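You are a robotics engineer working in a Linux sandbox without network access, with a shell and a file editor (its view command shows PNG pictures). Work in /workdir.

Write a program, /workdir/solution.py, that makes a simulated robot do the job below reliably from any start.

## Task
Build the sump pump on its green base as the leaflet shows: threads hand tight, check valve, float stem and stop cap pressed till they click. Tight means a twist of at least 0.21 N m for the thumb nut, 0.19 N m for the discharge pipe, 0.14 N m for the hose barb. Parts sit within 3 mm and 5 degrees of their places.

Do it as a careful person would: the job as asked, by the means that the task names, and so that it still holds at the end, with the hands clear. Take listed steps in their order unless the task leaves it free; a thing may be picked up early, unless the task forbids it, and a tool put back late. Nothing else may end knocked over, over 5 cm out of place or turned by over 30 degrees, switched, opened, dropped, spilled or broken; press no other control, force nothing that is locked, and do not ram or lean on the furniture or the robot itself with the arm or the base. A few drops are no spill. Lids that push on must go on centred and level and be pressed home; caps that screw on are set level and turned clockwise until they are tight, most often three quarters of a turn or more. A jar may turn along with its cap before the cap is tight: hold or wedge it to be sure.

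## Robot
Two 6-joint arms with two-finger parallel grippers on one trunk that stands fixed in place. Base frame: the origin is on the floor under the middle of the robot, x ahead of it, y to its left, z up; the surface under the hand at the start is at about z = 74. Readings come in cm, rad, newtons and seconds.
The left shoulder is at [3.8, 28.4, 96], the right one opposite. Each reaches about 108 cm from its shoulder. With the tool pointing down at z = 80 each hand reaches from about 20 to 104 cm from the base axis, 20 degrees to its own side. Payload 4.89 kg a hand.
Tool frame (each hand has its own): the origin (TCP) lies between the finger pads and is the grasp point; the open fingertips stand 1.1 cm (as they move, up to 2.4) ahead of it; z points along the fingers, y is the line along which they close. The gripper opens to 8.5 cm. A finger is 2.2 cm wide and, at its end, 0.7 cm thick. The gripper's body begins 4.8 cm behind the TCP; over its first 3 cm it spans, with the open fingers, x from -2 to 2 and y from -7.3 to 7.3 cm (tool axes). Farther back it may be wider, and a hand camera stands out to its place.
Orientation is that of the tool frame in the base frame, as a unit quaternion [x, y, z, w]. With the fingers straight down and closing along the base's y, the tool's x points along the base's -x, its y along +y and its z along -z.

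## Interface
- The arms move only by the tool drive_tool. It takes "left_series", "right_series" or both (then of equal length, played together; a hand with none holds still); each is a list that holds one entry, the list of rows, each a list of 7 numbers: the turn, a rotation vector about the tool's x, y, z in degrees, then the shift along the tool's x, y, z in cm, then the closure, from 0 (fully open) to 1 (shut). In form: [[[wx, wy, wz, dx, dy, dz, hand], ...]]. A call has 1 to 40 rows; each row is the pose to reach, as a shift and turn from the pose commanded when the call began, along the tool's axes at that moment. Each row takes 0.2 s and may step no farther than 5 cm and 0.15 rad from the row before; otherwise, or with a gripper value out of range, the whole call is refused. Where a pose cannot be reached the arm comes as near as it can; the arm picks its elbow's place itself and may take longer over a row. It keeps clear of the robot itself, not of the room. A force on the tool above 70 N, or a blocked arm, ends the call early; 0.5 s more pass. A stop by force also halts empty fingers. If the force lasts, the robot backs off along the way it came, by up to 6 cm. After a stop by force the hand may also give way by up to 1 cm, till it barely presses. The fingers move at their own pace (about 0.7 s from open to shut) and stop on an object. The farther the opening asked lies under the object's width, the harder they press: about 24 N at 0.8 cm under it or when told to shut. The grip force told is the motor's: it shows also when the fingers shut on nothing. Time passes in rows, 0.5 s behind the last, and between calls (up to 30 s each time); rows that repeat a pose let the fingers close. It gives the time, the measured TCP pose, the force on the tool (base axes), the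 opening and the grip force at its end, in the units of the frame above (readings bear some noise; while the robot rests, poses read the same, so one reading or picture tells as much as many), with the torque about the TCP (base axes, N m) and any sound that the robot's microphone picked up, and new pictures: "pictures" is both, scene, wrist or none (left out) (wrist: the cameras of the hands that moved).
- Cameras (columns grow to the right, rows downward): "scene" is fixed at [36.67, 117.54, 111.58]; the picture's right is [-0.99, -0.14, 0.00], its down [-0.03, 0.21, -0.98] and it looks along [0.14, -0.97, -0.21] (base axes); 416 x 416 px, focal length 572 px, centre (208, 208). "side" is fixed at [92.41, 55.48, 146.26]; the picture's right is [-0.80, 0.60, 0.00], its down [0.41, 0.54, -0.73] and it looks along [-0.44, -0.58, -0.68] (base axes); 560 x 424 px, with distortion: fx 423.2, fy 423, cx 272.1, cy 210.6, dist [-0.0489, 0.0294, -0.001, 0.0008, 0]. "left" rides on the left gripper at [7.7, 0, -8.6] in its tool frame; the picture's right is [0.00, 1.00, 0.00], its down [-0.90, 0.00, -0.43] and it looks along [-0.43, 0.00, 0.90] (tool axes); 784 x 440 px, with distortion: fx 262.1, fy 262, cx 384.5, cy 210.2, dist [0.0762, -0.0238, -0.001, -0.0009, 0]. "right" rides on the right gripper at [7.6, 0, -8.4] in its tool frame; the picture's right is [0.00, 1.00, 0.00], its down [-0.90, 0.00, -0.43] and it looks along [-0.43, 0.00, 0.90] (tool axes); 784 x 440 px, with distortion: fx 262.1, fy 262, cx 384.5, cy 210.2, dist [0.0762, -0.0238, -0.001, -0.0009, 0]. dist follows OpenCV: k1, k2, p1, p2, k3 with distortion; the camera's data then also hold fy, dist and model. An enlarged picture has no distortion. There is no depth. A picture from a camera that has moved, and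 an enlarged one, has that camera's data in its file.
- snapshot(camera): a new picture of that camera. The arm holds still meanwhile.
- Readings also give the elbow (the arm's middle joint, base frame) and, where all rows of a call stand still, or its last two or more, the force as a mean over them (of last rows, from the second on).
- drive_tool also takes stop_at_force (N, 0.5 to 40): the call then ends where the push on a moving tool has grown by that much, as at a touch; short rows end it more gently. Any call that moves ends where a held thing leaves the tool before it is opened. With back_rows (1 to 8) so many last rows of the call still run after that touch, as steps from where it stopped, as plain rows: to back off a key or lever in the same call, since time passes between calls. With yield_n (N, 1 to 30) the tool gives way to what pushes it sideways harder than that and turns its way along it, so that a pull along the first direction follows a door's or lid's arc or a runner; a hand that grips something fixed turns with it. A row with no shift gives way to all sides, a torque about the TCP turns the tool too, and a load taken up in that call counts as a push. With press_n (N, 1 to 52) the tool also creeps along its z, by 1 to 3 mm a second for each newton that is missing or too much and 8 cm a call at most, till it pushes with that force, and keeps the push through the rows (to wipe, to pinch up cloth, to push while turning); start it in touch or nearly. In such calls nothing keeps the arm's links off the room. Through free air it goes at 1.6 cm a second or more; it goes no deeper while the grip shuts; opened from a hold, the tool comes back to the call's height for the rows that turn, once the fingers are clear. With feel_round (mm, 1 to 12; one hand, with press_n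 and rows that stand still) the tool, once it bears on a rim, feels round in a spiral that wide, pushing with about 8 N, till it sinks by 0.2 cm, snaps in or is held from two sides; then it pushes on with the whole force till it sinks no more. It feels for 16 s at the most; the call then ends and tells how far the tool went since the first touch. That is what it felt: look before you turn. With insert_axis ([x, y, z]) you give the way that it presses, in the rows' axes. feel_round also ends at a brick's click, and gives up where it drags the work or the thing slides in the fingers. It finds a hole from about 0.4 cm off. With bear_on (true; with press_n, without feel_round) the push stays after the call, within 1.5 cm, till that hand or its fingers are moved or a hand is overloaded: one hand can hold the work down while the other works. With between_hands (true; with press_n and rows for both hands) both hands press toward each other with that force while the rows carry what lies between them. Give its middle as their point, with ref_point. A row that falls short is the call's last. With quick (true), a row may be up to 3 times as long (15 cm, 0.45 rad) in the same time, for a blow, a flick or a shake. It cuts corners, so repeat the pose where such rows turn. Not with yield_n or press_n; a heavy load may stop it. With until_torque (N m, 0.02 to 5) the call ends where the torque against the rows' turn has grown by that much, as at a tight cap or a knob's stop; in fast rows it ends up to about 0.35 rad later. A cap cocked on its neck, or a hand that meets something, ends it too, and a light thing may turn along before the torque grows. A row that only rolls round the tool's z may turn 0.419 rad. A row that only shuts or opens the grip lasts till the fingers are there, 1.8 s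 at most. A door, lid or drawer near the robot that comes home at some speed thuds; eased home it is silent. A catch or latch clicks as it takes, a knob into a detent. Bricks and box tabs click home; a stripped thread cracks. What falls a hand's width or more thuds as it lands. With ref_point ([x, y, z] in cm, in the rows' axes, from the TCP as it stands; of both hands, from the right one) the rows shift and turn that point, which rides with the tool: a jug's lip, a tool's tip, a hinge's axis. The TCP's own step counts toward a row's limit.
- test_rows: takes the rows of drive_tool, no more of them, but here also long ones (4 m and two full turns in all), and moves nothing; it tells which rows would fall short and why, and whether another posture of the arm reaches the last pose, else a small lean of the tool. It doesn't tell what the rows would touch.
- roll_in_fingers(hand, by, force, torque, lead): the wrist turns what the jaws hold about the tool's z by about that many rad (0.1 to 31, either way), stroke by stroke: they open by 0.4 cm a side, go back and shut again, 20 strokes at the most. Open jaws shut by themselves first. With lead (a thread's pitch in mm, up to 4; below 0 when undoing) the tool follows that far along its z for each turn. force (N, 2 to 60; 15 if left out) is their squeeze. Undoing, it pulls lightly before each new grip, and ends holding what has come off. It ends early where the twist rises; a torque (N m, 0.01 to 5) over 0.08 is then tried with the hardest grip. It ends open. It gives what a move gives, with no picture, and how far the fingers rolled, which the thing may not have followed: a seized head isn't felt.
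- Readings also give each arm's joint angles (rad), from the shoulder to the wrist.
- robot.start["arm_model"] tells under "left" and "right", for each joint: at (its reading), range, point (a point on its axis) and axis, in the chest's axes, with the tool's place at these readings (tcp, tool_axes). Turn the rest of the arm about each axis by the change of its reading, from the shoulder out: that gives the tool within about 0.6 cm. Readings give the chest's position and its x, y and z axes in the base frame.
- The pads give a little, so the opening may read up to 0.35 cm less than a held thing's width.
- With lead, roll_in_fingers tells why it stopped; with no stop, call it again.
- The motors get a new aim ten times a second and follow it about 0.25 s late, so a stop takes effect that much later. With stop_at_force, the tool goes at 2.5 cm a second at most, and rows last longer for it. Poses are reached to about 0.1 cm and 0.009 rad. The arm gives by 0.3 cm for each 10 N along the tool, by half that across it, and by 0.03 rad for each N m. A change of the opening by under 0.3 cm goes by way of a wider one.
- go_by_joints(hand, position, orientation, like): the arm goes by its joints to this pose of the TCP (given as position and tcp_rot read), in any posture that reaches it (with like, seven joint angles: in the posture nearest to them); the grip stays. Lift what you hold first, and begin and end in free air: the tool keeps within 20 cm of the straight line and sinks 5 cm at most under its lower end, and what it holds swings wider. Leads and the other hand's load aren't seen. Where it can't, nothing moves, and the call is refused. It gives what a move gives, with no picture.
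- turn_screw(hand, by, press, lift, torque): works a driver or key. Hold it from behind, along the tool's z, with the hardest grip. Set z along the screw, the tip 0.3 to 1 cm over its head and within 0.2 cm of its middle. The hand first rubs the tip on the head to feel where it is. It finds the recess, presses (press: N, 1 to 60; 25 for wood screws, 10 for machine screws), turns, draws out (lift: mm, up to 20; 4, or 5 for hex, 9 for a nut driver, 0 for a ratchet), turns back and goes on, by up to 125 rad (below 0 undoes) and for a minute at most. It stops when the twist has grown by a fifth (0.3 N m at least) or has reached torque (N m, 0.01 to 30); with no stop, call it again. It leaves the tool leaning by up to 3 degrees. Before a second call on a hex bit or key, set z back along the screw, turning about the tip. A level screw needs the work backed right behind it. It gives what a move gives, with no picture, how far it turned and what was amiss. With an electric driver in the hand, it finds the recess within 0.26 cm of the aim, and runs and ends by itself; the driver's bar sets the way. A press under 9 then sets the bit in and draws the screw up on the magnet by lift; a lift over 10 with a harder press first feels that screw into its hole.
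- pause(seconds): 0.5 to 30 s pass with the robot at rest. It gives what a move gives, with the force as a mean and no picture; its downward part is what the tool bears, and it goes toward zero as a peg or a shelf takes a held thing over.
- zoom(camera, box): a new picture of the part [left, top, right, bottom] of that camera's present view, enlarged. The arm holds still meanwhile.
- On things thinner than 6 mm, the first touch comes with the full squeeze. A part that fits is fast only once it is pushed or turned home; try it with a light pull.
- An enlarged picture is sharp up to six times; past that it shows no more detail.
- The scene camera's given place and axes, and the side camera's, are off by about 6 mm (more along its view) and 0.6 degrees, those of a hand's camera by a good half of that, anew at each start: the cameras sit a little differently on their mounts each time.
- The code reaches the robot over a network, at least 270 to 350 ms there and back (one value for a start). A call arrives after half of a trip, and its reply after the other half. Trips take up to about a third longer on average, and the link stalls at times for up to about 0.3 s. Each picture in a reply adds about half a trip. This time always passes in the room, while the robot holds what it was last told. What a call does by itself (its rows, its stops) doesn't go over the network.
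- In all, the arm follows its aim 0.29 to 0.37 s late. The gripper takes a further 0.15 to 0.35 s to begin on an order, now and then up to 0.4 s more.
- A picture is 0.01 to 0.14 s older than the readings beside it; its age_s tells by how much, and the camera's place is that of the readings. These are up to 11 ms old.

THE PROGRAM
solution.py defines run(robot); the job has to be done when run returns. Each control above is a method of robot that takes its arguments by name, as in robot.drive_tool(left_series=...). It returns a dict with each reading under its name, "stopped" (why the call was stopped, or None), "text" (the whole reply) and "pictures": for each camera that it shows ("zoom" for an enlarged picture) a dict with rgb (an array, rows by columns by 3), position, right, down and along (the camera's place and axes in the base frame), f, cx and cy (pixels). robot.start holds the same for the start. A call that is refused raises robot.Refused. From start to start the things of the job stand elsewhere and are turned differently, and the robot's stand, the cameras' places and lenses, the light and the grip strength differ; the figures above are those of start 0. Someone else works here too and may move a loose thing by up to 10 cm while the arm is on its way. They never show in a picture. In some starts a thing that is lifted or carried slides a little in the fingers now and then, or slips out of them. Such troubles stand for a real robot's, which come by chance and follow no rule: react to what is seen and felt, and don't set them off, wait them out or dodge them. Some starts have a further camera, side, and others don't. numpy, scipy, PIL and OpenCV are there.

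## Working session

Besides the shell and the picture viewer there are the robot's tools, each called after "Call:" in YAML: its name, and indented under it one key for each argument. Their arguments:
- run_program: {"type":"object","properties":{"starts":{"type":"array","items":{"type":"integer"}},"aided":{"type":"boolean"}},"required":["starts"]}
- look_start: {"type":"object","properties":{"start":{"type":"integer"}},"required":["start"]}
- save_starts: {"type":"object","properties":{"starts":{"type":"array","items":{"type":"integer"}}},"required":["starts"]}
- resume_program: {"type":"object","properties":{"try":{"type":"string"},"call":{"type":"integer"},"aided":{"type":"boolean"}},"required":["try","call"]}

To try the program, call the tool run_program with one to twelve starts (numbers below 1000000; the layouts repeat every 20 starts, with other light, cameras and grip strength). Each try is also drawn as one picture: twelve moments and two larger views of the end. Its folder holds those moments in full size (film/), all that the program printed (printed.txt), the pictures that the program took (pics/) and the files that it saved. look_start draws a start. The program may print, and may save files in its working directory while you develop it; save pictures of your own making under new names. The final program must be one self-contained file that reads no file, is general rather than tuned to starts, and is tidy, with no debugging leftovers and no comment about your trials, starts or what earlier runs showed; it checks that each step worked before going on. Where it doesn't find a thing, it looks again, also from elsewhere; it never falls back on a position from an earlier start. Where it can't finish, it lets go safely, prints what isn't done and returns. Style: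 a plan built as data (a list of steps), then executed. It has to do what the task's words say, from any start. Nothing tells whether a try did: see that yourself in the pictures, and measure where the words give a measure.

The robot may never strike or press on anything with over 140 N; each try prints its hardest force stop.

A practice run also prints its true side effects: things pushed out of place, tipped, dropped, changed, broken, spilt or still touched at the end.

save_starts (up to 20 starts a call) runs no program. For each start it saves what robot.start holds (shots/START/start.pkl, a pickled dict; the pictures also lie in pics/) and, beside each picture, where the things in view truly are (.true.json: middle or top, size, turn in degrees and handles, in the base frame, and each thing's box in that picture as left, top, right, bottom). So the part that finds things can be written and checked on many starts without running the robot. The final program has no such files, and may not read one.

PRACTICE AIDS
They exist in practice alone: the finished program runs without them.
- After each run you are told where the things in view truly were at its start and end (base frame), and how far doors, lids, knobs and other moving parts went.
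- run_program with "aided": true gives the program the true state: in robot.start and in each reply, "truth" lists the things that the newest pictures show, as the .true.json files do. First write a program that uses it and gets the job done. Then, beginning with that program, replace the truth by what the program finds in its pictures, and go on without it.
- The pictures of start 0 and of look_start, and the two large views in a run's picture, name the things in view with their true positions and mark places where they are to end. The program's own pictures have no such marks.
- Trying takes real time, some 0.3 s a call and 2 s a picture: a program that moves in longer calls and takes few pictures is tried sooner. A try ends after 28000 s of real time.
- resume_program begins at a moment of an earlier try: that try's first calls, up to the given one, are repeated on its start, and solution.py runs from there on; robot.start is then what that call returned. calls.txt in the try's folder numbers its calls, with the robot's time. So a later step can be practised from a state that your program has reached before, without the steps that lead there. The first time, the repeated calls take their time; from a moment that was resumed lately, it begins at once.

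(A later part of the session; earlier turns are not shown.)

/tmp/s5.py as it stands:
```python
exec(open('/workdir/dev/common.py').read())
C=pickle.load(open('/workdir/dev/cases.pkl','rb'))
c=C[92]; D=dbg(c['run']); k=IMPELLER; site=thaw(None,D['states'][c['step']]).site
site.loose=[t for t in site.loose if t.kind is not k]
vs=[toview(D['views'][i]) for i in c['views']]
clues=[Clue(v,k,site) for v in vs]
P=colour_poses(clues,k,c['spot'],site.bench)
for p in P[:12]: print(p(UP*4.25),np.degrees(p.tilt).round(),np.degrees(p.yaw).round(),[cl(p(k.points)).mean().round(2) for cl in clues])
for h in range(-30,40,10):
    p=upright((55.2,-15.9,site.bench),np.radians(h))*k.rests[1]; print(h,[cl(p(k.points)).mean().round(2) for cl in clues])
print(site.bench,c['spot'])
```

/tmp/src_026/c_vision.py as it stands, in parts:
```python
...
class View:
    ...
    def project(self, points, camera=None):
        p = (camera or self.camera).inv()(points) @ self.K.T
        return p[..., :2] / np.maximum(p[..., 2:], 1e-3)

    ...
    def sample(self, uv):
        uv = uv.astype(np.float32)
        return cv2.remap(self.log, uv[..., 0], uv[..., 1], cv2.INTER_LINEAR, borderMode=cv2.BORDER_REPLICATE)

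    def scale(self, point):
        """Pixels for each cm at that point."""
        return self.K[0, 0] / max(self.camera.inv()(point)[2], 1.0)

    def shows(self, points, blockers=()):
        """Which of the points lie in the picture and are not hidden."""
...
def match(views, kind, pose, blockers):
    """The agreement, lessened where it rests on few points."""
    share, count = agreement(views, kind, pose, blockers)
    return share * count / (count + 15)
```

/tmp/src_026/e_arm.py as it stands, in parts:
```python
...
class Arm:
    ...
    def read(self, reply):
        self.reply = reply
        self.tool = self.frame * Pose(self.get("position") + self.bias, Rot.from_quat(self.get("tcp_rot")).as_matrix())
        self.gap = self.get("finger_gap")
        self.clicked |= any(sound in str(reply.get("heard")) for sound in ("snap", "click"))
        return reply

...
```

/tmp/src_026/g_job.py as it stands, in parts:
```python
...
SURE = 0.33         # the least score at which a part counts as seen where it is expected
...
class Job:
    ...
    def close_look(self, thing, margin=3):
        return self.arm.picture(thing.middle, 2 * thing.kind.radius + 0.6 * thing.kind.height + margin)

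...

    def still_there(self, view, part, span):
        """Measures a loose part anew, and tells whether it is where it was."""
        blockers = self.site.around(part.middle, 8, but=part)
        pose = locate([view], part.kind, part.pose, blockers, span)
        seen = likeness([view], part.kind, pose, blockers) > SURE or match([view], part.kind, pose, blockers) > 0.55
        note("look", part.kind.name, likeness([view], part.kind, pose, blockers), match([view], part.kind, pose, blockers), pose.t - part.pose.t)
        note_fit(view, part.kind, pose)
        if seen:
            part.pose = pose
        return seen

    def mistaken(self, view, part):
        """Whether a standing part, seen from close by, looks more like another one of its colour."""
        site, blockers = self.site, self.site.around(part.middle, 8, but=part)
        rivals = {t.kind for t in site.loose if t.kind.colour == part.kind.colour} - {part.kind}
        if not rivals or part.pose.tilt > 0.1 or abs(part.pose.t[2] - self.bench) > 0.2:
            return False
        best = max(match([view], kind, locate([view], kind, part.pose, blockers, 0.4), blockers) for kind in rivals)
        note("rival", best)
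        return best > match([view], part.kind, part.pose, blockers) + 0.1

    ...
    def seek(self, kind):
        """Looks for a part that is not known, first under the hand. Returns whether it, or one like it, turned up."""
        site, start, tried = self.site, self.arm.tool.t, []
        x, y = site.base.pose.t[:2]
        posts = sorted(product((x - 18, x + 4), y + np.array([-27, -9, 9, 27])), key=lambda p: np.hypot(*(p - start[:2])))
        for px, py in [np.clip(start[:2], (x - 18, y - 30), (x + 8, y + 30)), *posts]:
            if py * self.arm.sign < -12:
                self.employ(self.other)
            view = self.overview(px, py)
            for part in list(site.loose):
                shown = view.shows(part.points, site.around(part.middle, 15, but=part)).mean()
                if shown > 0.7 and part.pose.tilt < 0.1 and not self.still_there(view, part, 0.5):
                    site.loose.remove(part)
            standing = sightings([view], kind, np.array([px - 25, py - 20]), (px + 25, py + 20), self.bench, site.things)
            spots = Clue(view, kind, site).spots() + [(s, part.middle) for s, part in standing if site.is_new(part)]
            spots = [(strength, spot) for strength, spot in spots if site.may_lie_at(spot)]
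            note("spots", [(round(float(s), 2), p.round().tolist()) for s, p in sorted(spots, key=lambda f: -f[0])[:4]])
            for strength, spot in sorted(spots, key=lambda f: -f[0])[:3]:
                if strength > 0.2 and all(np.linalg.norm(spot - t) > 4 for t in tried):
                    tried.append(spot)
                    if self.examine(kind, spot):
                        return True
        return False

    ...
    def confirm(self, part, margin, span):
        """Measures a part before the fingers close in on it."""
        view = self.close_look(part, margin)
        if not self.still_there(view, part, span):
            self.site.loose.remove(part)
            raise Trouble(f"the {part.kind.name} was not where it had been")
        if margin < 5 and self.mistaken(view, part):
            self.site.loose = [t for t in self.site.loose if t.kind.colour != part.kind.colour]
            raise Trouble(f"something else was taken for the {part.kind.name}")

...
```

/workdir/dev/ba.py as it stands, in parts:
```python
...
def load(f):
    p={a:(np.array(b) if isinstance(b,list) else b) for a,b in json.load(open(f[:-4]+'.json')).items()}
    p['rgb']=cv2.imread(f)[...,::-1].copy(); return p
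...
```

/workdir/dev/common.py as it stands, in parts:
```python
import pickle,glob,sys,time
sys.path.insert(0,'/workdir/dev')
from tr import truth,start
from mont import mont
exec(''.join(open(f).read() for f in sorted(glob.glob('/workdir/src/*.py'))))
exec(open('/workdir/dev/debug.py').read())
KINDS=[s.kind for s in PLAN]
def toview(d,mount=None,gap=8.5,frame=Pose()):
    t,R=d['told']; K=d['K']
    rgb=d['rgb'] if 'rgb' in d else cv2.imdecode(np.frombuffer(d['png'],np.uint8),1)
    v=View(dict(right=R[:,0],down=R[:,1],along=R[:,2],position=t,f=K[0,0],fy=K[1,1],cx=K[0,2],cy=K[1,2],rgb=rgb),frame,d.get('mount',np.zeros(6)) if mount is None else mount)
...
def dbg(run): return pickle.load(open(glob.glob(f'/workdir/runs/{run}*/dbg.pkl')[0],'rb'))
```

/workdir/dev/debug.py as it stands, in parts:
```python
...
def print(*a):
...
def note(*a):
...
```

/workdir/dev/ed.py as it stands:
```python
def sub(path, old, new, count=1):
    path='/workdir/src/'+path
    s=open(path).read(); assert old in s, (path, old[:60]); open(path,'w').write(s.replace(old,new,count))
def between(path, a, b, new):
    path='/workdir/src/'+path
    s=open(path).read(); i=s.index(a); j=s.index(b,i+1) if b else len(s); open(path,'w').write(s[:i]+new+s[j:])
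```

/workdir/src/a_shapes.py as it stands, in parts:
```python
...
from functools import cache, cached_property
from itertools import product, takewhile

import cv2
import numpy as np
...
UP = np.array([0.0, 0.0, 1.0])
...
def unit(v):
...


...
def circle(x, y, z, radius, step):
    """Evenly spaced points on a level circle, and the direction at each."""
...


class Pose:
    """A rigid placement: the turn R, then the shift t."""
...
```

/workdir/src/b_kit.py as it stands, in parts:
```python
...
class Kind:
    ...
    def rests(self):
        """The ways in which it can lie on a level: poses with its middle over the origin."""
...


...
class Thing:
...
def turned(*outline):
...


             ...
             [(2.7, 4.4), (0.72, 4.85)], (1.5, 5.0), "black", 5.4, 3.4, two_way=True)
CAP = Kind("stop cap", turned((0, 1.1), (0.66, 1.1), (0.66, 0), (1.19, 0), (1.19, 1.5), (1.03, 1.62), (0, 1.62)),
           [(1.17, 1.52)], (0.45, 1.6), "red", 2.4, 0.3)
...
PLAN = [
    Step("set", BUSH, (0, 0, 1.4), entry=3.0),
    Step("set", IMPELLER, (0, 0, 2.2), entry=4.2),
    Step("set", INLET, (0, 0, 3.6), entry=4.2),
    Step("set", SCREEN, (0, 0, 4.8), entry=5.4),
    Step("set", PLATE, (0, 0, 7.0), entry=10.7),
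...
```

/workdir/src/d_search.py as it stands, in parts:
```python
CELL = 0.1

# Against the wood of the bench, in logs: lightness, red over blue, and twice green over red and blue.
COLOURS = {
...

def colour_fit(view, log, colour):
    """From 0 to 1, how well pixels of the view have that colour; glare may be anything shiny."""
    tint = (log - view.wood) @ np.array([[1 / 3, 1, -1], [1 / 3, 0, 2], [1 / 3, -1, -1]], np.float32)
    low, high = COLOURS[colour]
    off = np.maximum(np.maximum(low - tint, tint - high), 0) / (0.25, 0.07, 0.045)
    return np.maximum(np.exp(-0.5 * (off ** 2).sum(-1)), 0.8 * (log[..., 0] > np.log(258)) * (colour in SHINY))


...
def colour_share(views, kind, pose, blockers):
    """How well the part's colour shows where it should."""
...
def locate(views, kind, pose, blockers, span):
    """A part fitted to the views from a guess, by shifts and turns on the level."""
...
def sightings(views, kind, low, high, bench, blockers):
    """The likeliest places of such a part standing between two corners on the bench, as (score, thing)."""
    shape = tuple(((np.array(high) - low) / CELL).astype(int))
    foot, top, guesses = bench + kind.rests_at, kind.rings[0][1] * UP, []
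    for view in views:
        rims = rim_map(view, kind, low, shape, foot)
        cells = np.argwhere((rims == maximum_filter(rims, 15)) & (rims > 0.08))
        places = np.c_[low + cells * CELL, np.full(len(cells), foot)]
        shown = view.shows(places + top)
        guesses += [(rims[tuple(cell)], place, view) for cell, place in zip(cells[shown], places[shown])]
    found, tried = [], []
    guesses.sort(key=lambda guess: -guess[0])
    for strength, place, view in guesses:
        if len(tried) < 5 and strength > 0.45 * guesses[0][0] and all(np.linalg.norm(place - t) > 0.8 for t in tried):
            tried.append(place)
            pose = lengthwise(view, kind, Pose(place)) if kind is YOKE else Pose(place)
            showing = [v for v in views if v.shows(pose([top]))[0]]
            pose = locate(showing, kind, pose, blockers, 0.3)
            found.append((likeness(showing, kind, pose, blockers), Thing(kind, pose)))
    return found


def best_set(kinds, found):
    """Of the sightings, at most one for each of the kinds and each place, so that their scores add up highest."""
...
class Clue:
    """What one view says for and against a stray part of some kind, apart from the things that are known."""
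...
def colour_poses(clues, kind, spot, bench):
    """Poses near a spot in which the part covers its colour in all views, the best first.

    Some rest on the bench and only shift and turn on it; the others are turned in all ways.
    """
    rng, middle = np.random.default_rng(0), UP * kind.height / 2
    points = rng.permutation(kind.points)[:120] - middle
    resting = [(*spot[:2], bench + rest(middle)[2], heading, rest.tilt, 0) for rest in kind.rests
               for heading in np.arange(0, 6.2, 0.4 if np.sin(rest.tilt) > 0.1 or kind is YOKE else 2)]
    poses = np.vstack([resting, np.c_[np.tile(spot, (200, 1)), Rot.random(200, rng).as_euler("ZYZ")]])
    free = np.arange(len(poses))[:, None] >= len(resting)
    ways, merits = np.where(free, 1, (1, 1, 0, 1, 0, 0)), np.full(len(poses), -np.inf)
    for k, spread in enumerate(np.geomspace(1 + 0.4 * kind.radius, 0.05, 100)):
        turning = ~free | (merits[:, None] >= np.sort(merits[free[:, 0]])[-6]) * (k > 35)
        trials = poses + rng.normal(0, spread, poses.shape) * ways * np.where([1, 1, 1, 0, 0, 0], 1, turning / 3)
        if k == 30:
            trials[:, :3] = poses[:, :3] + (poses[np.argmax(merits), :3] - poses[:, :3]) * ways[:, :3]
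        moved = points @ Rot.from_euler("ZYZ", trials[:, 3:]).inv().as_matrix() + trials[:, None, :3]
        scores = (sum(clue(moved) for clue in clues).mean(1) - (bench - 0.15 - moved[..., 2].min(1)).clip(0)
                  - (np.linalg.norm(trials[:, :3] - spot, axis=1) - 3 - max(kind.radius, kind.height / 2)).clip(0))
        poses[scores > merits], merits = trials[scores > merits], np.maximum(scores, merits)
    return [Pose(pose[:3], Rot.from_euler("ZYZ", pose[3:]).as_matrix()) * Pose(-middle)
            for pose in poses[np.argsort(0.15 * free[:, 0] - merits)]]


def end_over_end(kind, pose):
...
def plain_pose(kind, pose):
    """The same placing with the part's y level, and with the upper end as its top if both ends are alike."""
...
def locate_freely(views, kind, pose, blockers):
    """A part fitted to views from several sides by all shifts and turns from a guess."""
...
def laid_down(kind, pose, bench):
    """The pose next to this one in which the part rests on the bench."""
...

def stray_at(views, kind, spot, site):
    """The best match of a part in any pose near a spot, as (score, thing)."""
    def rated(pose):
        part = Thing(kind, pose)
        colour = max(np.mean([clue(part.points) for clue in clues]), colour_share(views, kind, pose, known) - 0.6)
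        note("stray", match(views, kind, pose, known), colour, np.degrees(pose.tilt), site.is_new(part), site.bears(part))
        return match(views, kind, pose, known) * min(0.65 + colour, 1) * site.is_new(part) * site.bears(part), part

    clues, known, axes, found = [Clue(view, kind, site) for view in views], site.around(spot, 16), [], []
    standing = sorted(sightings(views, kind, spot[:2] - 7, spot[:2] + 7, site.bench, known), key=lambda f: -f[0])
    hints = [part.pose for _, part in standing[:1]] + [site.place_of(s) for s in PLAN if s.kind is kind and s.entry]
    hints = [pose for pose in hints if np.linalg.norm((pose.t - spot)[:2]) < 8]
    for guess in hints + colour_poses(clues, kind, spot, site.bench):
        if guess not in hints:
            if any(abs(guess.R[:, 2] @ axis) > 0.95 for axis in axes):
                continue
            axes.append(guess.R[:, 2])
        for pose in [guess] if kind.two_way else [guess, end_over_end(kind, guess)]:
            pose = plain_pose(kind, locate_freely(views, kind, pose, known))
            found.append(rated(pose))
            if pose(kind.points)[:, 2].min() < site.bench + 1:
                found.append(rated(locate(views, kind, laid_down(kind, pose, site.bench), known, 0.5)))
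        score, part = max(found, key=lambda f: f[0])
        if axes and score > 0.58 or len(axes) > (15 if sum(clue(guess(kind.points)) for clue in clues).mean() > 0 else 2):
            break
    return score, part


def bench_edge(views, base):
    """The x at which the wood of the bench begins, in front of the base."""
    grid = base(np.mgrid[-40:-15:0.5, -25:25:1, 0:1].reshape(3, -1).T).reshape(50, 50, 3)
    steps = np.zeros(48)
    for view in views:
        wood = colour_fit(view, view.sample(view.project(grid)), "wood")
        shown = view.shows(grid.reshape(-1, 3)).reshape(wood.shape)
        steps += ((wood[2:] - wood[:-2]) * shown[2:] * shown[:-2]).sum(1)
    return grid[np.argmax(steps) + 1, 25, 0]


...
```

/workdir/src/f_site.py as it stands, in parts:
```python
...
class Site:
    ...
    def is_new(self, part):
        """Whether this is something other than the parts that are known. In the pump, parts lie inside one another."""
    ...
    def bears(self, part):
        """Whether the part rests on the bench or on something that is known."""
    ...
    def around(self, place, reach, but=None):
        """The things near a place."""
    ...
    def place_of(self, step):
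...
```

```bash
cd /workdir; cat > /tmp/e.py <<'E'
exec(open('dev/ed.py').read())
sub('d_search.py','''    return [Pose(pose[:3], Rot.from_euler("ZYZ", pose[3:]).as_matrix()) * Pose(-middle)
            for pose in poses[np.argsort(0.15 * free[:, 0] - merits)]]
''','''    for rest in kind.rests:
        merits[np.argmax(merits - 99 * (poses[:, 4] != rest.tilt))] += 0.8
    return [Pose(p[:3], Rot.from_euler("ZYZ", p[3:]).as_matrix()) * Pose(-middle) for p in poses[np.argsort(-merits)]]
''')
sub('d_search.py','''    Some rest on the bench and only shift and turn on it; the others are turned in all ways.''','''    Some rest on the bench and only shift and turn on it, and the best of each such way of lying is favoured.
    The others are turned in all ways.''')
sub('d_search.py','''            break
    return score, part
''','''            break
    return max((score, part), rated(plain_pose(kind, end_over_end(kind, part.pose))), key=lambda f: f[0])
''')
sub('b_kit.py','turned((0, 1.1), (0.66, 1.1), (0.66, 0), (1.19, 0), (1.19, 1.5), (1.03, 1.62), (0, 1.62)),','''turned((0, 1.1), (0.66, 1.1), (0.66, 0), (1.03, 0), (1.19, 0.12), (1.19, 1.5), (1.03, 1.62),
                              (0, 1.62)),''')
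E
python3 /tmp/e.py;  export OMP_NUM_THREADS=1 OPENBLAS_NUM_THREADS=1; (python3 dev/t_cases.py 92,64,75,221,222,254,270 /tmp/a.png > /tmp/o1 2>&1 &  python3 dev/t_cases.py 61,188,276,39,240 v /tmp/b.png > /tmp/o2 2>&1; wait); cat /tmp/o1; grep -B4 start /tmp/o2
```

```text
92 026_start61 impeller was 0.24 57 now 0.32 71 [ 47.84 -16.72   4.35] d 5.85 29 s
64 026_start59 impeller was 0.18 18 now 0.77 110 [58.65 17.51  1.87] d 4.2 7 s
75 026_start60 impeller was 0.23 123 now 0.73 110 [60.08 13.64  1.87] d 21.74 6 s
221 026_start66 impeller was 0.32 82 now 0.07 110 [ 38.42 -13.17   1.87] d 17.33 8 s
222 026_start66 impeller was 0.35 119 now 0.07 110 [35.81 -3.67  1.87] d 17.54 7 s
254 026_start69 impeller was 0.16 14 now 0.64 110 [45.49 13.93  1.82] d 4.73 8 s
270 026_start69 impeller was 0.7 110 now 0.69 110 [45.45 13.9   1.88] d 0.01 5 s
    stray 0.33 0.68 90.0 True True
    stray 0.43 0.66 46.97 True True
    stray 0.33 0.7 90.0 True True
    stray 0.45 0.78 83.61 True True
61 026_start58 stop cap was 0.57 93 now 0.46 96 [ 62.48 -22.97   1.26] d 0.09 15 s
--
    stray 0.44 0.74 90.0 True True
    stray 0.48 0.78 93.09 True True
    stray 0.47 0.73 90.0 True True
    stray 0.51 0.75 95.53 True True
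188 026_start63 stop cap was 0.65 90 now 0.52 84 [ 58.37 -37.37   1.23] d 0.06 15 s
--
    stray 0.31 0.6 180.0 True True
    stray 0.35 0.62 36.87 True True
    stray 0.28 0.57 0.0 True True
    stray 0.5 0.79 86.99 True True
276 026_start69 stop cap was 0.68 91 now 0.52 93 [41.51  4.73  1.24] d 0.06 23 s
--
    stray 0.66 0.24 180.0 False True
    stray 0.68 0.4 0.0 False True
    stray 0.77 0.4 0.0 False True
    stray 0.43 0.15 63.13 True True
39 024_start49 stop cap was 0.81 0 now 0.35 63 [44.57 -6.25  1.44] d 0.64 13 s
--
    stray 0.54 0.76 180.0 True True
    stray 0.74 0.74 0.0 True True
    stray 0.66 0.74 0.0 True True
    stray 0.61 0.75 180.0 True True
240 026_start67 stop cap was 0.77 0 now 0.74 0 [48.05 15.12  0.88] d 0.03 4 s
```

View /tmp/b.png

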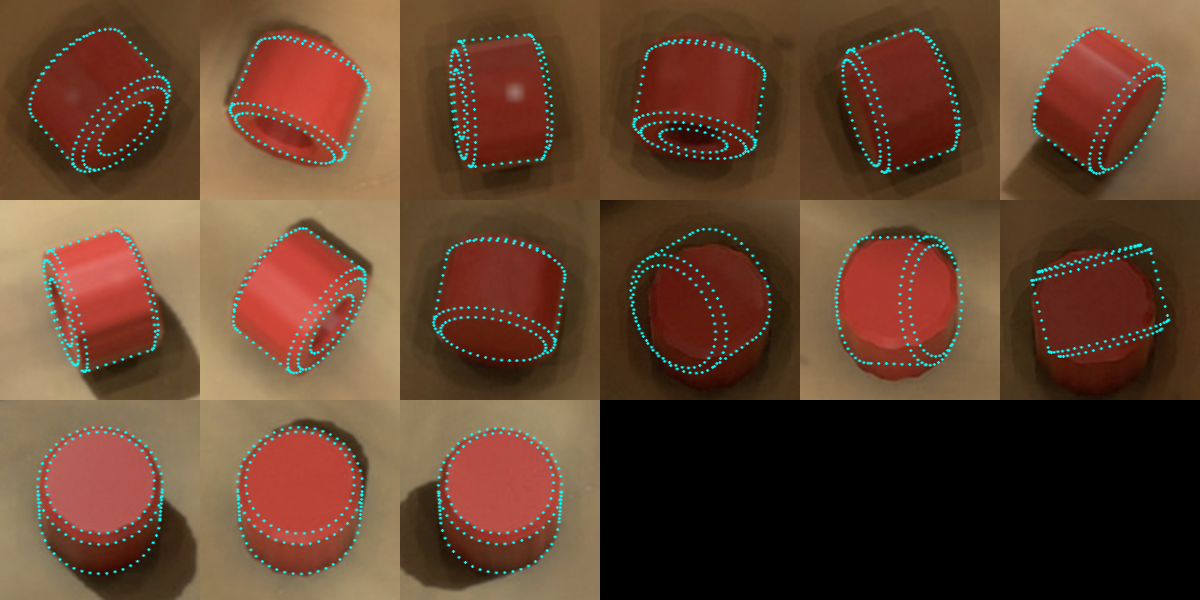

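```bash
cd /workdir; cat > /tmp/e.py <<'E'
exec(open('dev/ed.py').read())
sub('b_kit.py','''turned((0, 1.1), (0.66, 1.1), (0.66, 0), (1.03, 0), (1.19, 0.12), (1.19, 1.5), (1.03, 1.62),
                              (0, 1.62)),''','turned((0, 1.1), (0.66, 1.1), (0.66, 0), (1.19, 0), (1.19, 1.5), (1.03, 1.62), (0, 1.62)),')
between('d_search.py','def stray_at(','def bench_edge(','''def hollowness(views, foot):
    """How much the middle of an end of the cap differs from its rim: above 0 if that end is open, 0 if unseen."""
    middle, rim = (foot(circle(0, 0, 0, radius, 0.1)[0])[None] for radius in (0.4, 0.9))
    return sum(max(unit(foot.t - view.camera.t) @ foot.R[:, 2] - 0.15, 0)
               * (abs(view.sample(view.project(middle)) - np.median(view.sample(view.project(rim)), 1)).mean() - 0.08)
               for view in views)


def stray_at(views, kind, spot, site):
    """The best match of a part in any pose near a spot, as (score, thing)."""
    def rated(pose):
        part = Thing(kind, pose)
        colour = max(np.mean([clue(part.points) for clue in clues]), colour_share(views, kind, pose, known) - 0.6)
        note("stray", match(views, kind, pose, known), colour, np.degrees(pose.tilt), site.is_new(part), site.bears(part))
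        return match(views, kind, pose, known) * min(0.65 + colour, 1) * site.is_new(part) * site.bears(part), part

    def fits(guess):
        poses = [plain_pose(kind, locate_freely(views, kind, guess, known))]
        if poses[0](kind.points)[:, 2].min() < site.bench + 1:
            poses.append(locate(views, kind, laid_down(kind, poses[0], site.bench), known, 0.5))
        return [rated(plain_pose(kind, pose)) for pose in poses]

    clues, known, axes = [Clue(view, kind, site) for view in views], site.around(spot, 16), []
    standing = sightings(views, kind, spot[:2] - 7, spot[:2] + 7, site.bench, known)
    hints = [part.pose for _, part in sorted(standing, key=strength, reverse=True)[:1]]
    hints += [site.place_of(step) for step in PLAN if step.kind is kind and step.entry]
    found = [f for hint in hints if np.linalg.norm((hint.t - spot)[:2]) < 8 for f in fits(hint)]
    for guess in colour_poses(clues, kind, spot, site.bench):
        axis = plain_pose(kind, guess).R[:, 2]
        if all(axis @ other < 0.95 for other in axes):
            axes.append(axis)
            found += fits(guess)
            promising = sum(clue(guess(kind.points)) for clue in clues).mean() > 0
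            if max(map(strength, found)) > 0.58 or len(axes) > (24 if promising else 3):
                break
    score, part = max(found, key=strength)
    flipped = plain_pose(kind, end_over_end(kind, part.pose))
    if kind is CAP:
        note("hollow", hollowness(views, part.pose), hollowness(views, flipped))
        return score, Thing(kind, max(part.pose, flipped, key=lambda pose: hollowness(views, pose)))
    return max((score, part), *fits(flipped), key=strength)


''')
sub('d_search.py','''CELL = 0.1
''','''CELL = 0.1
strength = itemgetter(0)    # of a finding, which is a tuple that begins with its score
''')
sub('a_shapes.py','from itertools import product, takewhile\n','from itertools import product, takewhile\nfrom operator import itemgetter\n')
E
python3 /tmp/e.py; grep -n "strength\|lambda f: \|lambda pair\|lambda guess" src/*.py | cut -c1-170
```

```text
src/d_search.py:2:strength = itemgetter(0)    # of a finding, which is a tuple that begins with its score
src/d_search.py:92:    guesses.sort(key=lambda guess: -guess[0])
src/d_search.py:93:    for strength, place, view in guesses:
src/d_search.py:94:        if len(tried) < 5 and strength > 0.45 * guesses[0][0] and all(np.linalg.norm(place - t) > 0.8 for t in tried):
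src/d_search.py:107:    for (score, part), near in sorted(zip(found, cdist(places, places) < 2.2), key=lambda pair: pair[0][0]):
src/d_search.py:142:        """The patches of the part's colour and size, as (strength, place)."""
src/d_search.py:144:        strength = gaussian_filter(self.says.clip(0), size) - 0.8 * gaussian_filter(self.says.clip(0), 3 * size)
src/d_search.py:145:        peaks = (strength == maximum_filter(strength, int(6 * size) + 3)) & (strength > 0.06)
src/d_search.py:146:        return list(zip(strength[peaks], self.view.camera.t + self.rays[peaks] * (self.depth[peaks, None] - 1)))
src/d_search.py:232:    hints = [part.pose for _, part in sorted(standing, key=strength, reverse=True)[:1]]
src/d_search.py:241:            if max(map(strength, found)) > 0.58 or len(axes) > (24 if promising else 3):
src/d_search.py:243:    score, part = max(found, key=strength)
src/d_search.py:248:    return max((score, part), *fits(flipped), key=strength)
src/g_job.py:81:            score, base = max(found, key=lambda f: f[0], default=(0, None))
src/g_job.py:108:        for score, part in sorted(best_set(kinds, [f for f in found if f[0] > SURE]), key=lambda f: -f[0]):
src/g_job.py:140:        score, part = max((stray_at(views, other, spot, self.site) for other in kinds), key=lambda f: f[0])
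src/g_job.py:162:            spots = [(strength, spot) for strength, spot in spots if site.may_lie_at(spot)]
src/g_job.py:163:            note("spots", [(round(float(s), 2), p.round().tolist()) for s, p in sorted(spots, key=lambda f: -f[0])[:4]])
src/g_job.py:164:            for strength, spot in sorted(spots, key=lambda f: -f[0])[:3]:
src/g_job.py:165:                if strength > 0.2 and all(np.linalg.norm(spot - t) > 4 for t in tried):
```

```bash
cd /workdir; cat > /tmp/e.py <<'E'
exec(open('dev/ed.py').read())
sub('a_shapes.py','from operator import itemgetter\n','')
sub('d_search.py','strength = itemgetter(0)    # of a finding, which is a tuple that begins with its score\n','')
sub('d_search.py','''def colour_fit(''','''def ranked(findings):
    """Tuples that begin with a score, the best first."""
    return sorted(findings, key=lambda finding: -finding[0])


def colour_fit(''')
sub('d_search.py','''    found, tried = [], []
    guesses.sort(key=lambda guess: -guess[0])
''','''    found, tried, guesses = [], [], ranked(guesses)
''')
sub('d_search.py','sorted(standing, key=strength, reverse=True)[:1]','ranked(standing)[:1]')
sub('d_search.py','''            found += fits(guess)
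''','''            found = ranked(found + fits(guess))
''')
sub('d_search.py','max(map(strength, found)) > 0.58','found[0][0] > 0.58')
sub('d_search.py','max(found, key=strength)','found[0]')
sub('d_search.py','max((score, part), *fits(flipped), key=strength)','ranked(found + fits(flipped))[0]')
sub('g_job.py','score, base = max(found, key=lambda f: f[0], default=(0, None))','score, base = ranked([*found, (0, None)])[0]')
sub('g_job.py','sorted(best_set(kinds, [f for f in found if f[0] > SURE]), key=lambda f: -f[0])','ranked(best_set(kinds, [f for f in found if f[0] > SURE]))')
sub('g_job.py','max((stray_at(views, other, spot, self.site) for other in kinds), key=lambda f: f[0])','ranked(stray_at(views, other, spot, self.site) for other in kinds)[0]')
sub('g_job.py','for strength, spot in sorted(spots, key=lambda f: -f[0])[:3]:','for strength, spot in ranked(spots)[:3]:')
E
python3 /tmp/e.py; sed -i "s/    if same: site.loose.remove.*/    site.loose=[t for t in site.loose if not (t.kind is k and (k is not NUT or t is min(same,key=lambda t:np.linalg.norm(t.pose.t-site.place_of(PLAN[c['step']]).t))) or np.linalg.norm(t.middle-c['spot'])<1.5)]/" dev/t_cases.py; export OMP_NUM_THREADS=1 OPENBLAS_NUM_THREADS=1; (python3 dev/t_cases.py 92,64,75,254,6,7,55,47 /tmp/a.png > /tmp/o1 2>&1 &  python3 dev/t_cases.py 61,188,276,39,240,243,258,248 v /tmp/b.png > /tmp/o2 2>&1; wait); cat /tmp/o1; grep -B1 start /tmp/o2
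```

```text
92 026_start61 impeller was 0.24 57 now 0.32 71 [ 47.84 -16.72   4.35] d 5.85 34 s
64 026_start59 impeller was 0.18 18 now 0.77 110 [58.65 17.51  1.87] d 4.2 6 s
75 026_start60 impeller was 0.23 123 now 0.73 110 [60.08 13.64  1.87] d 21.74 5 s
254 026_start69 impeller was 0.16 14 now 0.64 110 [45.49 13.93  1.82] d 4.73 6 s
6 023_start33 thumb nut was 0.68 180 now 0.69 180 [48.86 -7.76  0.74] d 0.01 4 s
7 023_start33 thumb nut was 0.62 89 now 0.62 90 [ 42.51 -18.27   1.54] d 0.04 3 s
55 026_start58 check valve was 0.54 90 now 0.64 90 [52.26 -1.04  2.29] d 0.02 19 s
47 024_start56 float stem was 0.86 90 now 0.86 90 [47.6  22.09  0.6 ] d 0.0 4 s
    hollow -0.01 0.01
61 026_start58 stop cap was 0.57 93 now 0.56 87 [ 62.45 -22.91   1.2 ] d 0.01 17 s
--
    hollow 0.06 -0.0
188 026_start63 stop cap was 0.65 90 now 0.62 90 [ 58.36 -37.31   1.24] d 0.0 4 s
--
    hollow -0.01 0.0
276 026_start69 stop cap was 0.68 91 now 0.61 86 [41.5   4.68  1.2 ] d 0.1 5 s
--
    hollow 0.0 -0.13
39 024_start49 stop cap was 0.81 0 now 0.81 0 [44.7  -6.11  0.81] d 0.02 3 s
--
    hollow 0.0 -0.16
240 026_start67 stop cap was 0.77 0 now 0.76 0 [48.05 15.13  0.91] d 0.01 2 s
--
    hollow 0.0 2.57
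243 026_start67 stop cap was 0.69 180 now 0.54 180 [48.69  6.15  0.56] d 0.17 15 s
--
    hollow 0.0 -0.14
258 026_start69 stop cap was 0.75 180 now 0.72 0 [44.72 -6.15  0.9 ] d 0.15 2 s
--
    hollow 0.0 1.79
248 026_start68 stop cap was 0.62 174 now 0.51 180 [31.75 11.91  0.81] d 0.36 12 s
```

View /tmp/b.png

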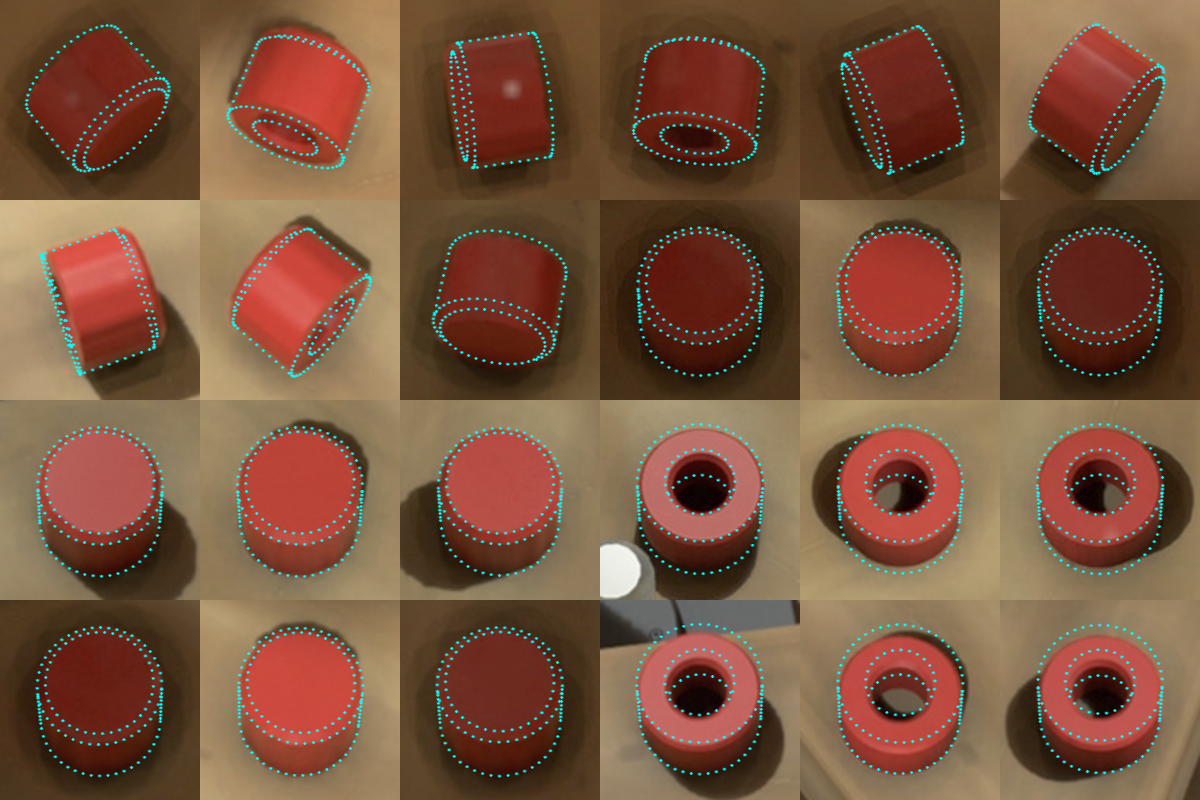

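```bash
cd /workdir; python3 - <<'E'
import re,glob,numpy as np
from collections import defaultdict
R=[]
for f in sorted(glob.glob('runs/02[346]*/printed.txt')):
    L=open(f).read().split('\n'); buf=[]
    for l in L:
        m=re.match(r'\s+look ([a-z ]+) ([\d.]+) ([\d.]+) \[(.*)\]',l)
        if m: buf.append((f[5:16],m[1],float(m[2]),float(m[3]),m[4]))
        elif l.strip().startswith('spots'): R+=buf; buf=[]
        elif l.startswith('['): buf=[]
print(len(R))
for r in R:
    if r[2]<=0.33 and r[3]<=0.55: print(r, 'colour',round((r[2]/max(r[3],1e-3)-0.3)/0.7,2))
E
cat >> /tmp/s5.py <<'E'
print([ (p(UP*4.25).round(1).tolist(),round(np.degrees(p.yaw)),round(sum(cl(p(k.points)).mean() for cl in clues),2)) for p in P if abs(p.tilt-k.rests[1].tilt)<1e-4])
E
python3 /tmp/s5.py | tail -1
```

```text
1642
('026_start59', 'shaft seal', 0.24, 0.46, '-0.09  0.02  0.  ') colour 0.32
('026_start59', 'shaft seal', 0.26, 0.49, '-0.09 -0.01  0.  ') colour 0.33
('026_start63', 'shaft seal', 0.33, 0.51, '-0.03 -0.05  0.  ') colour 0.5
('026_start63', 'thrust bush', 0.31, 0.4, '0.05 0.05 0.  ') colour 0.68
('026_start63', 'shaft seal', 0.21, 0.44, '0.08 0.05 0.  ') colour 0.25
('026_start64', 'thumb nut', 0.16, 0.53, '-0.01 -0.04  0.  ') colour 0.0
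('026_start64', 'discharge pipe', 0.17, 0.55, '0.07 0.   0.  ') colour 0.01
('026_start64', 'thumb nut', 0.16, 0.52, '-0.05  0.03  0.  ') colour 0.01
('026_start64', 'discharge pipe', 0.16, 0.54, ' 0.08 -0.06  0.  ') colour -0.01
('026_start67', 'stop cap', 0.15, 0.52, '0.01 0.03 0.  ') colour -0.02
('026_start67', 'shaft seal', 0.25, 0.46, '0.   0.12 0.  ') colour 0.35
('026_start67', 'stop cap', 0.16, 0.54, ' 0.1  -0.02  0.  ') colour -0.01
('026_start67', 'shaft seal', 0.25, 0.46, '0.06 0.   0.  ') colour 0.35
('026_start68', 'stop cap', 0.28, 0.29, ' 0.09 -0.01  0.  ') colour 0.95
('026_start68', 'shaft seal', 0.25, 0.25, '-0.51  0.31  0.  ') colour 1.0
('026_start69', 'shaft seal', 0.27, 0.27, '-0.14  0.51  0.  ') colour 1.0
('026_start69', 'stop cap', 0.29, 0.32, '-0.08 -0.04  0.  ') colour 0.87
('026_start69', 'float spacer', 0.31, 0.5, '-0.15  0.03  0.  ') colour 0.46
('026_start69', 'hose barb', 0.32, 0.5, '-0.08 -0.1   0.  ') colour 0.49
[([51.9, -17.6, 75.8], -91, np.float64(0.79)), ([51.9, -17.4, 75.8], -93, np.float64(0.7)), ([51.9, -17.5, 75.8], -90, np.float64(0.74)), ([52.1, -17.7, 75.8], -90, np.float64(0.79)), ([51.5, -15.2, 75.8], 107, np.float64(0.76)), ([52.0, -18.3, 75.8], -94, np.float64(0.69)), ([52.0, -18.6, 75.8], -96, np.float64(0.66)), ([52.1, -19.0, 75.8], -90, np.float64(0.66)), ([51.2, -14.1, 75.8], 106, np.float64(0.58)), ([48.8, -16.3, 75.8], -179, np.float64(0.58)), ([48.7, -16.1, 75.8], 176, np.float64(0.56)), ([48.6, -16.2, 75.8], -175, np.float64(0.52)), ([48.5, -16.2, 75.8], -178, np.float64(0.46)), ([50.0, -15.2, 75.8], 161, np.float64(0.36)), ([50.4, -14.7, 75.8], 142, np.float64(0.26)), ([53.0, -17.9, 75.8], -56, np.float64(0.28))]
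```

```bash
cd /workdir; cat > /tmp/e.py <<'E'
exec(open('dev/ed.py').read())
sub('d_search.py','turning = ~free | (merits[:, None] >= np.sort(merits[free[:, 0]])[-6]) * (k > 35)','turning = (k > 40) * (~free | (merits[:, None] >= np.sort(merits[free[:, 0]])[-6]))')
sub('g_job.py','''    def still_there(self, view, part, span):''','''    def still_there(self, view, part, span, least=SURE):''')
sub('g_job.py','''blockers) > SURE or match([view], part.kind, pose, blockers) > 0.55''','''blockers) > least or match([view], part.kind, pose, blockers) > least + 0.22''')
sub('g_job.py','not self.still_there(view, part, 0.5):','not self.still_there(view, part, 0.5, 0.23):')
sub('g_job.py','''        """Whether a standing part, seen from close by, looks more like another one of its colour."""
        site, blockers = self.site, self.site.around(part.middle, 8, but=part)
''','''        """Whether a standing part, seen from close by, is upside down or more like another one of its colour."""
        if part.kind is CAP and part.pose.tilt < 0.1 and hollowness([view], end_over_end(CAP, part.pose)) > 0.1:
            return True
        site, blockers = self.site, self.site.around(part.middle, 8, but=part)
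''')
sub('g_job.py','''        view = self.close_look(part, margin)
        if not self.still_there(view, part, span):''','''        view = self.close_look(part, margin)
        if margin > 5 and view.shows(part.points).mean() < 0.9:
            return
        if not self.still_there(view, part, span):''')
E
python3 /tmp/e.py; export OMP_NUM_THREADS=1 OPENBLAS_NUM_THREADS=1; (python3 dev/t_cases.py 92,64,75,169,191,203,237,245,254,186,44,48,53,187,272,274,236,111 /tmp/a.png > /tmp/o1 2>&1 &  python3 dev/t_cases.py 0-9,31-43,46,144 /tmp/b.png > /tmp/o2 2>&1; wait); cat /tmp/o1 /tmp/o2
cat > /tmp/s6.py <<'E'
exec(open('/workdir/dev/common.py').read())
H=[]
for f in sorted(glob.glob('/workdir/runs/02[346]*/dbg.pkl')):
    D=pickle.load(open(f,'rb'))
    for j,name,p,bl in D['fits']:
        p=Pose(*p)
        if name=='stop cap' and p.tilt<0.1 and D['views'][j]['step']==19 and abs(p.t[2]-74)<0.3:
            v=toview(D['views'][j])
            if v.scale(p.t)>45: H.append((f[14:25],j,round(float(hollowness([v],end_over_end(CAP,p))),2)))
print(sorted(H,key=lambda h:h[2])[::-1][:45],len(H))
E
python3 /tmp/s6.py
```

```text
92 026_start61 impeller was 0.24 57 now 0.32 71 [ 47.84 -16.72   4.35] d 5.85 24 s
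64 026_start59 impeller was 0.18 18 now 0.76 110 [58.65 17.51  1.87] d 4.2 6 s
75 026_start60 impeller was 0.23 123 now 0.73 110 [60.08 13.64  1.87] d 21.74 5 s
169 026_start63 impeller was 0.41 118 now 0.69 110 [50.59 -2.37  1.87] d 0.7 10 s
191 026_start64 impeller was 0.22 0 now 0.69 109 [64.21 21.07  1.84] d 4.46 9 s
203 026_start65 impeller was 0.24 11 now 0.71 110 [68.08 14.    1.85] d 5.2 6 s
237 026_start67 impeller was 0.21 13 now 0.71 109 [68.5  26.58  1.84] d 4.43 6 s
245 026_start68 impeller was 0.21 22 now 0.71 109 [61.6  15.17  1.86] d 3.66 6 s
254 026_start69 impeller was 0.16 14 now 0.64 110 [45.49 13.93  1.82] d 4.73 6 s
186 026_start63 inlet plate was 0.77 41 now 0.54 38 [58.66 -4.61  3.92] d 0.26 44 s
44 024_start52 pump yoke was 0.75 0 now 0.77 0 [48.25 -5.76  0.5 ] d 0.02 4 s
48 024_start57 intake screen was 0.51 0 now 0.6 0 [41.04 16.29  1.43] d 0.0 4 s
53 026_start58 shaft seal was 0.57 89 now 0.58 90 [52.69 29.63  1.2 ] d 0.07 10 s
187 026_start63 shaft seal was 0.58 85 now 0.58 88 [45.05  4.41  1.1 ] d 0.07 12 s
272 026_start69 shaft seal was 0.52 83 now 0.56 90 [47.03  8.81  1.2 ] d 0.13 15 s
274 026_start69 float spacer was 0.63 89 now 0.63 90 [ 47.43 -25.38   1.13] d 0.0 3 s
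236 026_start67 thrust bush was 0.67 90 now 0.67 89 [76.12 27.79  1.55] d 0.02 3 s
111 026_start62 thrust bush was 0.72 0 now 0.71 0 [42.79 12.33  1.42] d 0.01 3 s
0 023_start28 shaft seal was 0.7 0 now 0.71 0 [34.02  4.65  0.56] d 0.0 3 s
1 023_start28 shaft seal was 0.6 0 now 0.63 0 [32.63 -0.65  0.6 ] d 0.01 3 s
2 023_start31 thumb nut was 0.67 0 now 0.68 0 [ 40.74 -10.01   0.75] d 0.03 3 s
3 023_start32 thumb nut was 0.77 0 now 0.76 0 [53.58  7.86  0.74] d 0.01 3 s
4 023_start32 hose barb was 0.64 0 now 0.66 0 [ 61.05 -15.07   2.54] d 0.01 4 s
5 023_start33 impeller was 0.73 0 now 0.73 0 [42.35  9.89  4.29] d 0.0 4 s
6 023_start33 thumb nut was 0.68 180 now 0.68 180 [48.86 -7.76  0.74] d 0.01 4 s
7 023_start33 thumb nut was 0.62 89 now 0.62 90 [ 42.51 -18.27   1.54] d 0.04 3 s
8 023_start44 shaft seal was 0.68 0 now 0.72 0 [74.44  4.01  0.6 ] d 0.02 3 s
9 023_start45 pump motor was 0.75 0 now 0.74 0 [ 36.94 -13.97   5.  ] d 0.02 4 s
31 024_start46 thrust bush was 0.54 0 now 0.55 0 [ 63.24 -12.92   0.44] d 0.01 17 s
32 024_start47 inlet plate was 0.82 0 now 0.82 0 [56.37 37.63  1.25] d 0.0 7 s
33 024_start47 shaft seal was 0.69 0 now 0.71 0 [51.78 13.83  0.6 ] d 0.01 3 s
34 024_start47 float was 0.92 0 now 0.92 0 [44.71  2.03  2.52] d 0.01 4 s
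35 024_start48 discharge pipe was 0.79 0 now 0.79 0 [ 55.39 -19.43   4.28] d 0.01 5 s
36 024_start49 impeller was 0.77 0 now 0.71 0 [43.43 12.08  4.29] d 0.01 4 s
37 024_start49 shaft seal was 0.47 0 now 0.48 0 [44.69 -6.12  0.87] d 0.01 18 s
38 024_start49 shaft seal was 0.75 0 now 0.75 0 [31.4   4.58  0.54] d 0.0 2 s
39 024_start49 stop cap was 0.81 0 now 0.81 0 [44.7  -6.11  0.81] d 0.02 3 s
40 024_start49 thumb nut was 0.76 0 now 0.78 0 [70.54  6.63  0.67] d 0.01 3 s
41 024_start50 shaft seal was 0.67 0 now 0.68 0 [72.48 -9.94  0.6 ] d 0.02 3 s
42 024_start51 discharge pipe was 0.76 0 now 0.76 0 [ 53.55 -32.19   4.25] d 0.03 4 s
43 024_start51 hose barb was 0.66 0 now 0.65 0 [68.75 -5.71  2.5 ] d 0.01 4 s
46 024_start54 check valve was 0.75 0 now 0.82 0 [ 54.09 -21.54   3.  ] d 0.02 4 s
144 026_start63 float stem was 0.34 29 now 0.27 29 [50.5  26.32  8.86] d 2.23 12 s
[('026_start58', 193, 0.59), ('026_start58', 235, 0.58), ('026_start58', 229, 0.58), ('026_start58', 211, 0.58), ('026_start58', 187, 0.58), ('026_start58', 205, 0.57), ('026_start58', 199, 0.57), ('026_start58', 223, 0.56), ('026_start58', 217, 0.54), ('026_start58', 218, 0.47), ('026_start58', 206, 0.46), ('026_start58', 224, 0.45), ('026_start58', 212, 0.45), ('026_start58', 200, 0.45), ('026_start58', 194, 0.45), ('026_start58', 188, 0.45), ('026_start58', 236, 0.43), ('026_start58', 230, 0.43), ('026_start69', 249, 0.13), ('023_start32', 152, 0.06), ('024_start49', 136, 0.02), ('026_start63', 380, 0.01), ('024_start57', 116, 0.01), ('024_start55', 108, 0.01), ('024_start54', 113, 0.0), ('024_start50', 113, 0.0), ('024_start48', 119, -0.0), ('023_start44', 121, -0.0), ('023_start28', 126, 0.0), ('026_start58', 176, -0.01), ('024_start56', 121, -0.01), ('024_start46', 127, -0.01), ('026_start63', 368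, -0.02), ('026_start58', 175, -0.02), ('024_start56', 125, -0.02), ('024_start51', 119, -0.02), ('024_start47', 126, -0.02), ('023_start31', 113, -0.02), ('024_start57', 115, -0.03), ('024_start53', 110, -0.03), ('024_start46', 126, -0.03), ('026_start63', 379, -0.04), ('024_start56', 124, -0.04), ('024_start56', 120, -0.04), ('024_start55', 107, -0.04)] 58
```

```bash
cd /workdir; sed -i 's/end_over_end(CAP, part.pose)) > 0.1:/end_over_end(CAP, part.pose)) > 0.25:/' src/g_job.py; export OMP_NUM_THREADS=1 OPENBLAS_NUM_THREADS=1; python3 /tmp/s5.py | tail -1;  python3 dev/t_cases.py 186 v | head -50
```

```text
[([52.0, -17.5, 75.8], -89, np.float64(0.74)), ([52.1, -17.5, 75.8], -91, np.float64(0.77)), ([51.4, -14.9, 75.8], 110, np.float64(0.73)), ([52.0, -18.6, 75.8], -96, np.float64(0.64)), ([51.2, -14.4, 75.8], 107, np.float64(0.6)), ([48.8, -16.3, 75.8], -179, np.float64(0.6)), ([49.2, -16.8, 75.8], -168, np.float64(0.49)), ([50.5, -14.4, 75.8], 134, np.float64(0.32)), ([48.1, -16.4, 75.8], 3, np.float64(0.12)), ([50.8, -18.5, 75.8], -133, np.float64(0.2)), ([53.0, -18.0, 75.8], -57, np.float64(0.29)), ([54.1, -14.6, 75.8], 40, np.float64(0.25)), ([48.3, -16.8, 75.8], 1, np.float64(0.04)), ([53.1, -14.6, 75.8], 55, np.float64(0.09)), ([47.4, -15.8, 75.8], 15, np.float64(0.05)), ([54.4, -16.2, 75.8], 178, np.float64(-0.91))]
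    stray 0.33 0.34 0.0 True True
    stray 0.34 0.34 0.0 True True
    stray 0.31 0.32 180.0 True True
    stray 0.3 0.33 180.0 True True
    stray 0.26 0.38 91.27 True False
    stray 0.26 0.29 90.0 True True
    stray 0.33 0.34 0.0 True True
    stray 0.33 0.34 0.0 True True
    stray 0.33 0.44 64.09 True True
    stray 0.25 0.32 90.0 True True
    stray 0.53 0.46 138.63 True True
    stray 0.32 0.27 180.0 True True
    stray 0.54 0.46 37.64 True True
    stray 0.28 0.34 0.0 True True
    stray 0.27 0.41 112.41 True True
    stray 0.24 0.35 90.0 True True
    stray 0.34 0.39 138.33 True True
    stray 0.31 0.26 180.0 True True
    stray 0.29 0.37 118.26 True False
    stray 0.24 0.22 90.0 True True
    stray 0.29 0.43 100.1 True False
    stray 0.24 0.21 90.0 True True
    stray 0.27 0.39 69.7 True True
    stray 0.27 0.37 90.0 True True
    stray 0.29 0.35 95.12 True False
    stray 0.26 0.38 90.0 True True
    stray 0.35 0.43 50.92 True True
    stray 0.25 0.27 90.0 True True
    stray 0.35 0.33 165.68 True True
    stray 0.32 0.33 180.0 True True
    stray 0.21 0.24 78.19 True False
    stray 0.22 0.17 90.0 True True
    stray 0.38 0.37 38.09 True False
    stray 0.3 0.33 0.0 True True
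    stray 0.25 0.29 66.2 True True
    stray 0.24 0.2 90.0 True True
    stray 0.26 0.23 101.86 True True
    stray 0.22 0.18 90.0 True True
    stray 0.26 0.23 91.9 True True
    stray 0.28 0.32 90.0 True True
    stray 0.33 0.34 17.49 True False
    stray 0.32 0.34 0.0 True True
    stray 0.32 0.31 28.27 True False
    stray 0.32 0.34 0.0 True True
    stray 0.24 0.14 100.25 True True
    stray 0.27 0.29 90.0 True True
    stray 0.31 0.32 164.85 True False
    stray 0.3 0.3 180.0 True True
    stray 0.31 0.32 22.08 True False
    stray 0.33 0.34 0.0 True True
```

```bash
cd /workdir; cat > /tmp/e.py <<'E'
exec(open('dev/ed.py').read())
sub('d_search.py','rng, middle = np.random.default_rng(0), UP * kind.height / 2','rng, middle = np.random.default_rng(0), np.median(kind.points, axis=0) * UP')
sub('d_search.py','np.arange(0, 6.2, 0.4 if','np.arange(0, 6.2, 0.2 if')
sub('d_search.py','''    score, part = found[0]
''','''    score, part = ranked(found + fits(found[0][1].pose))[0]
''')
sub('d_search.py','ranked(found + fits(flipped))[0]','ranked([(score, part), *fits(flipped)])[0]')
E
python3 /tmp/e.py; export OMP_NUM_THREADS=1 OPENBLAS_NUM_THREADS=1; (python3 dev/t_cases.py 92,64,75,169,191,203,237,245,254 /tmp/a.png > /tmp/o1 2>&1 &  python3 dev/t_cases.py 186,55,61,188,276,62,47,7,6,53 /tmp/b.png > /tmp/o2 2>&1; wait); cat /tmp/o1 /tmp/o2
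```

```text
92 026_start61 impeller was 0.24 57 now 0.8 110 [ 55.32 -15.9    1.89] d 5.31 7 s
64 026_start59 impeller was 0.18 18 now 0.77 110 [58.65 17.51  1.87] d 4.2 7 s
75 026_start60 impeller was 0.23 123 now 0.73 110 [60.08 13.64  1.87] d 21.74 6 s
169 026_start63 impeller was 0.41 118 now 0.69 110 [50.59 -2.37  1.87] d 0.7 7 s
191 026_start64 impeller was 0.22 0 now 0.69 109 [64.21 21.07  1.84] d 4.46 8 s
203 026_start65 impeller was 0.24 11 now 0.71 110 [68.08 14.    1.86] d 5.2 7 s
237 026_start67 impeller was 0.21 13 now 0.71 109 [68.5  26.58  1.84] d 4.43 7 s
245 026_start68 impeller was 0.21 22 now 0.71 109 [61.6  15.17  1.86] d 3.66 7 s
254 026_start69 impeller was 0.16 14 now 0.64 110 [45.49 13.93  1.82] d 4.73 7 s
186 026_start63 inlet plate was 0.77 41 now 0.77 41 [58.56 -4.52  4.15] d 0.01 11 s
55 026_start58 check valve was 0.54 90 now 0.64 90 [52.26 -1.04  2.29] d 0.02 16 s
61 026_start58 stop cap was 0.57 93 now 0.57 87 [ 62.44 -22.91   1.2 ] d 0.01 11 s
188 026_start63 stop cap was 0.65 90 now 0.63 90 [ 58.36 -37.31   1.24] d 0.01 4 s
276 026_start69 stop cap was 0.68 91 now 0.58 91 [41.51  4.78  1.22] d 0.01 4 s
62 026_start59 thrust bush was 0.43 83 now 0.69 90 [55.73  2.86  1.6 ] d 0.18 4 s
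47 024_start56 float stem was 0.86 90 now 0.86 90 [47.6  22.09  0.6 ] d 0.0 4 s
7 023_start33 thumb nut was 0.62 89 now 0.62 90 [ 42.51 -18.27   1.54] d 0.04 4 s
6 023_start33 thumb nut was 0.68 180 now 0.69 180 [48.86 -7.76  0.74] d 0.01 4 s
53 026_start58 shaft seal was 0.57 89 now 0.58 90 [52.69 29.63  1.2 ] d 0.07 11 s
```

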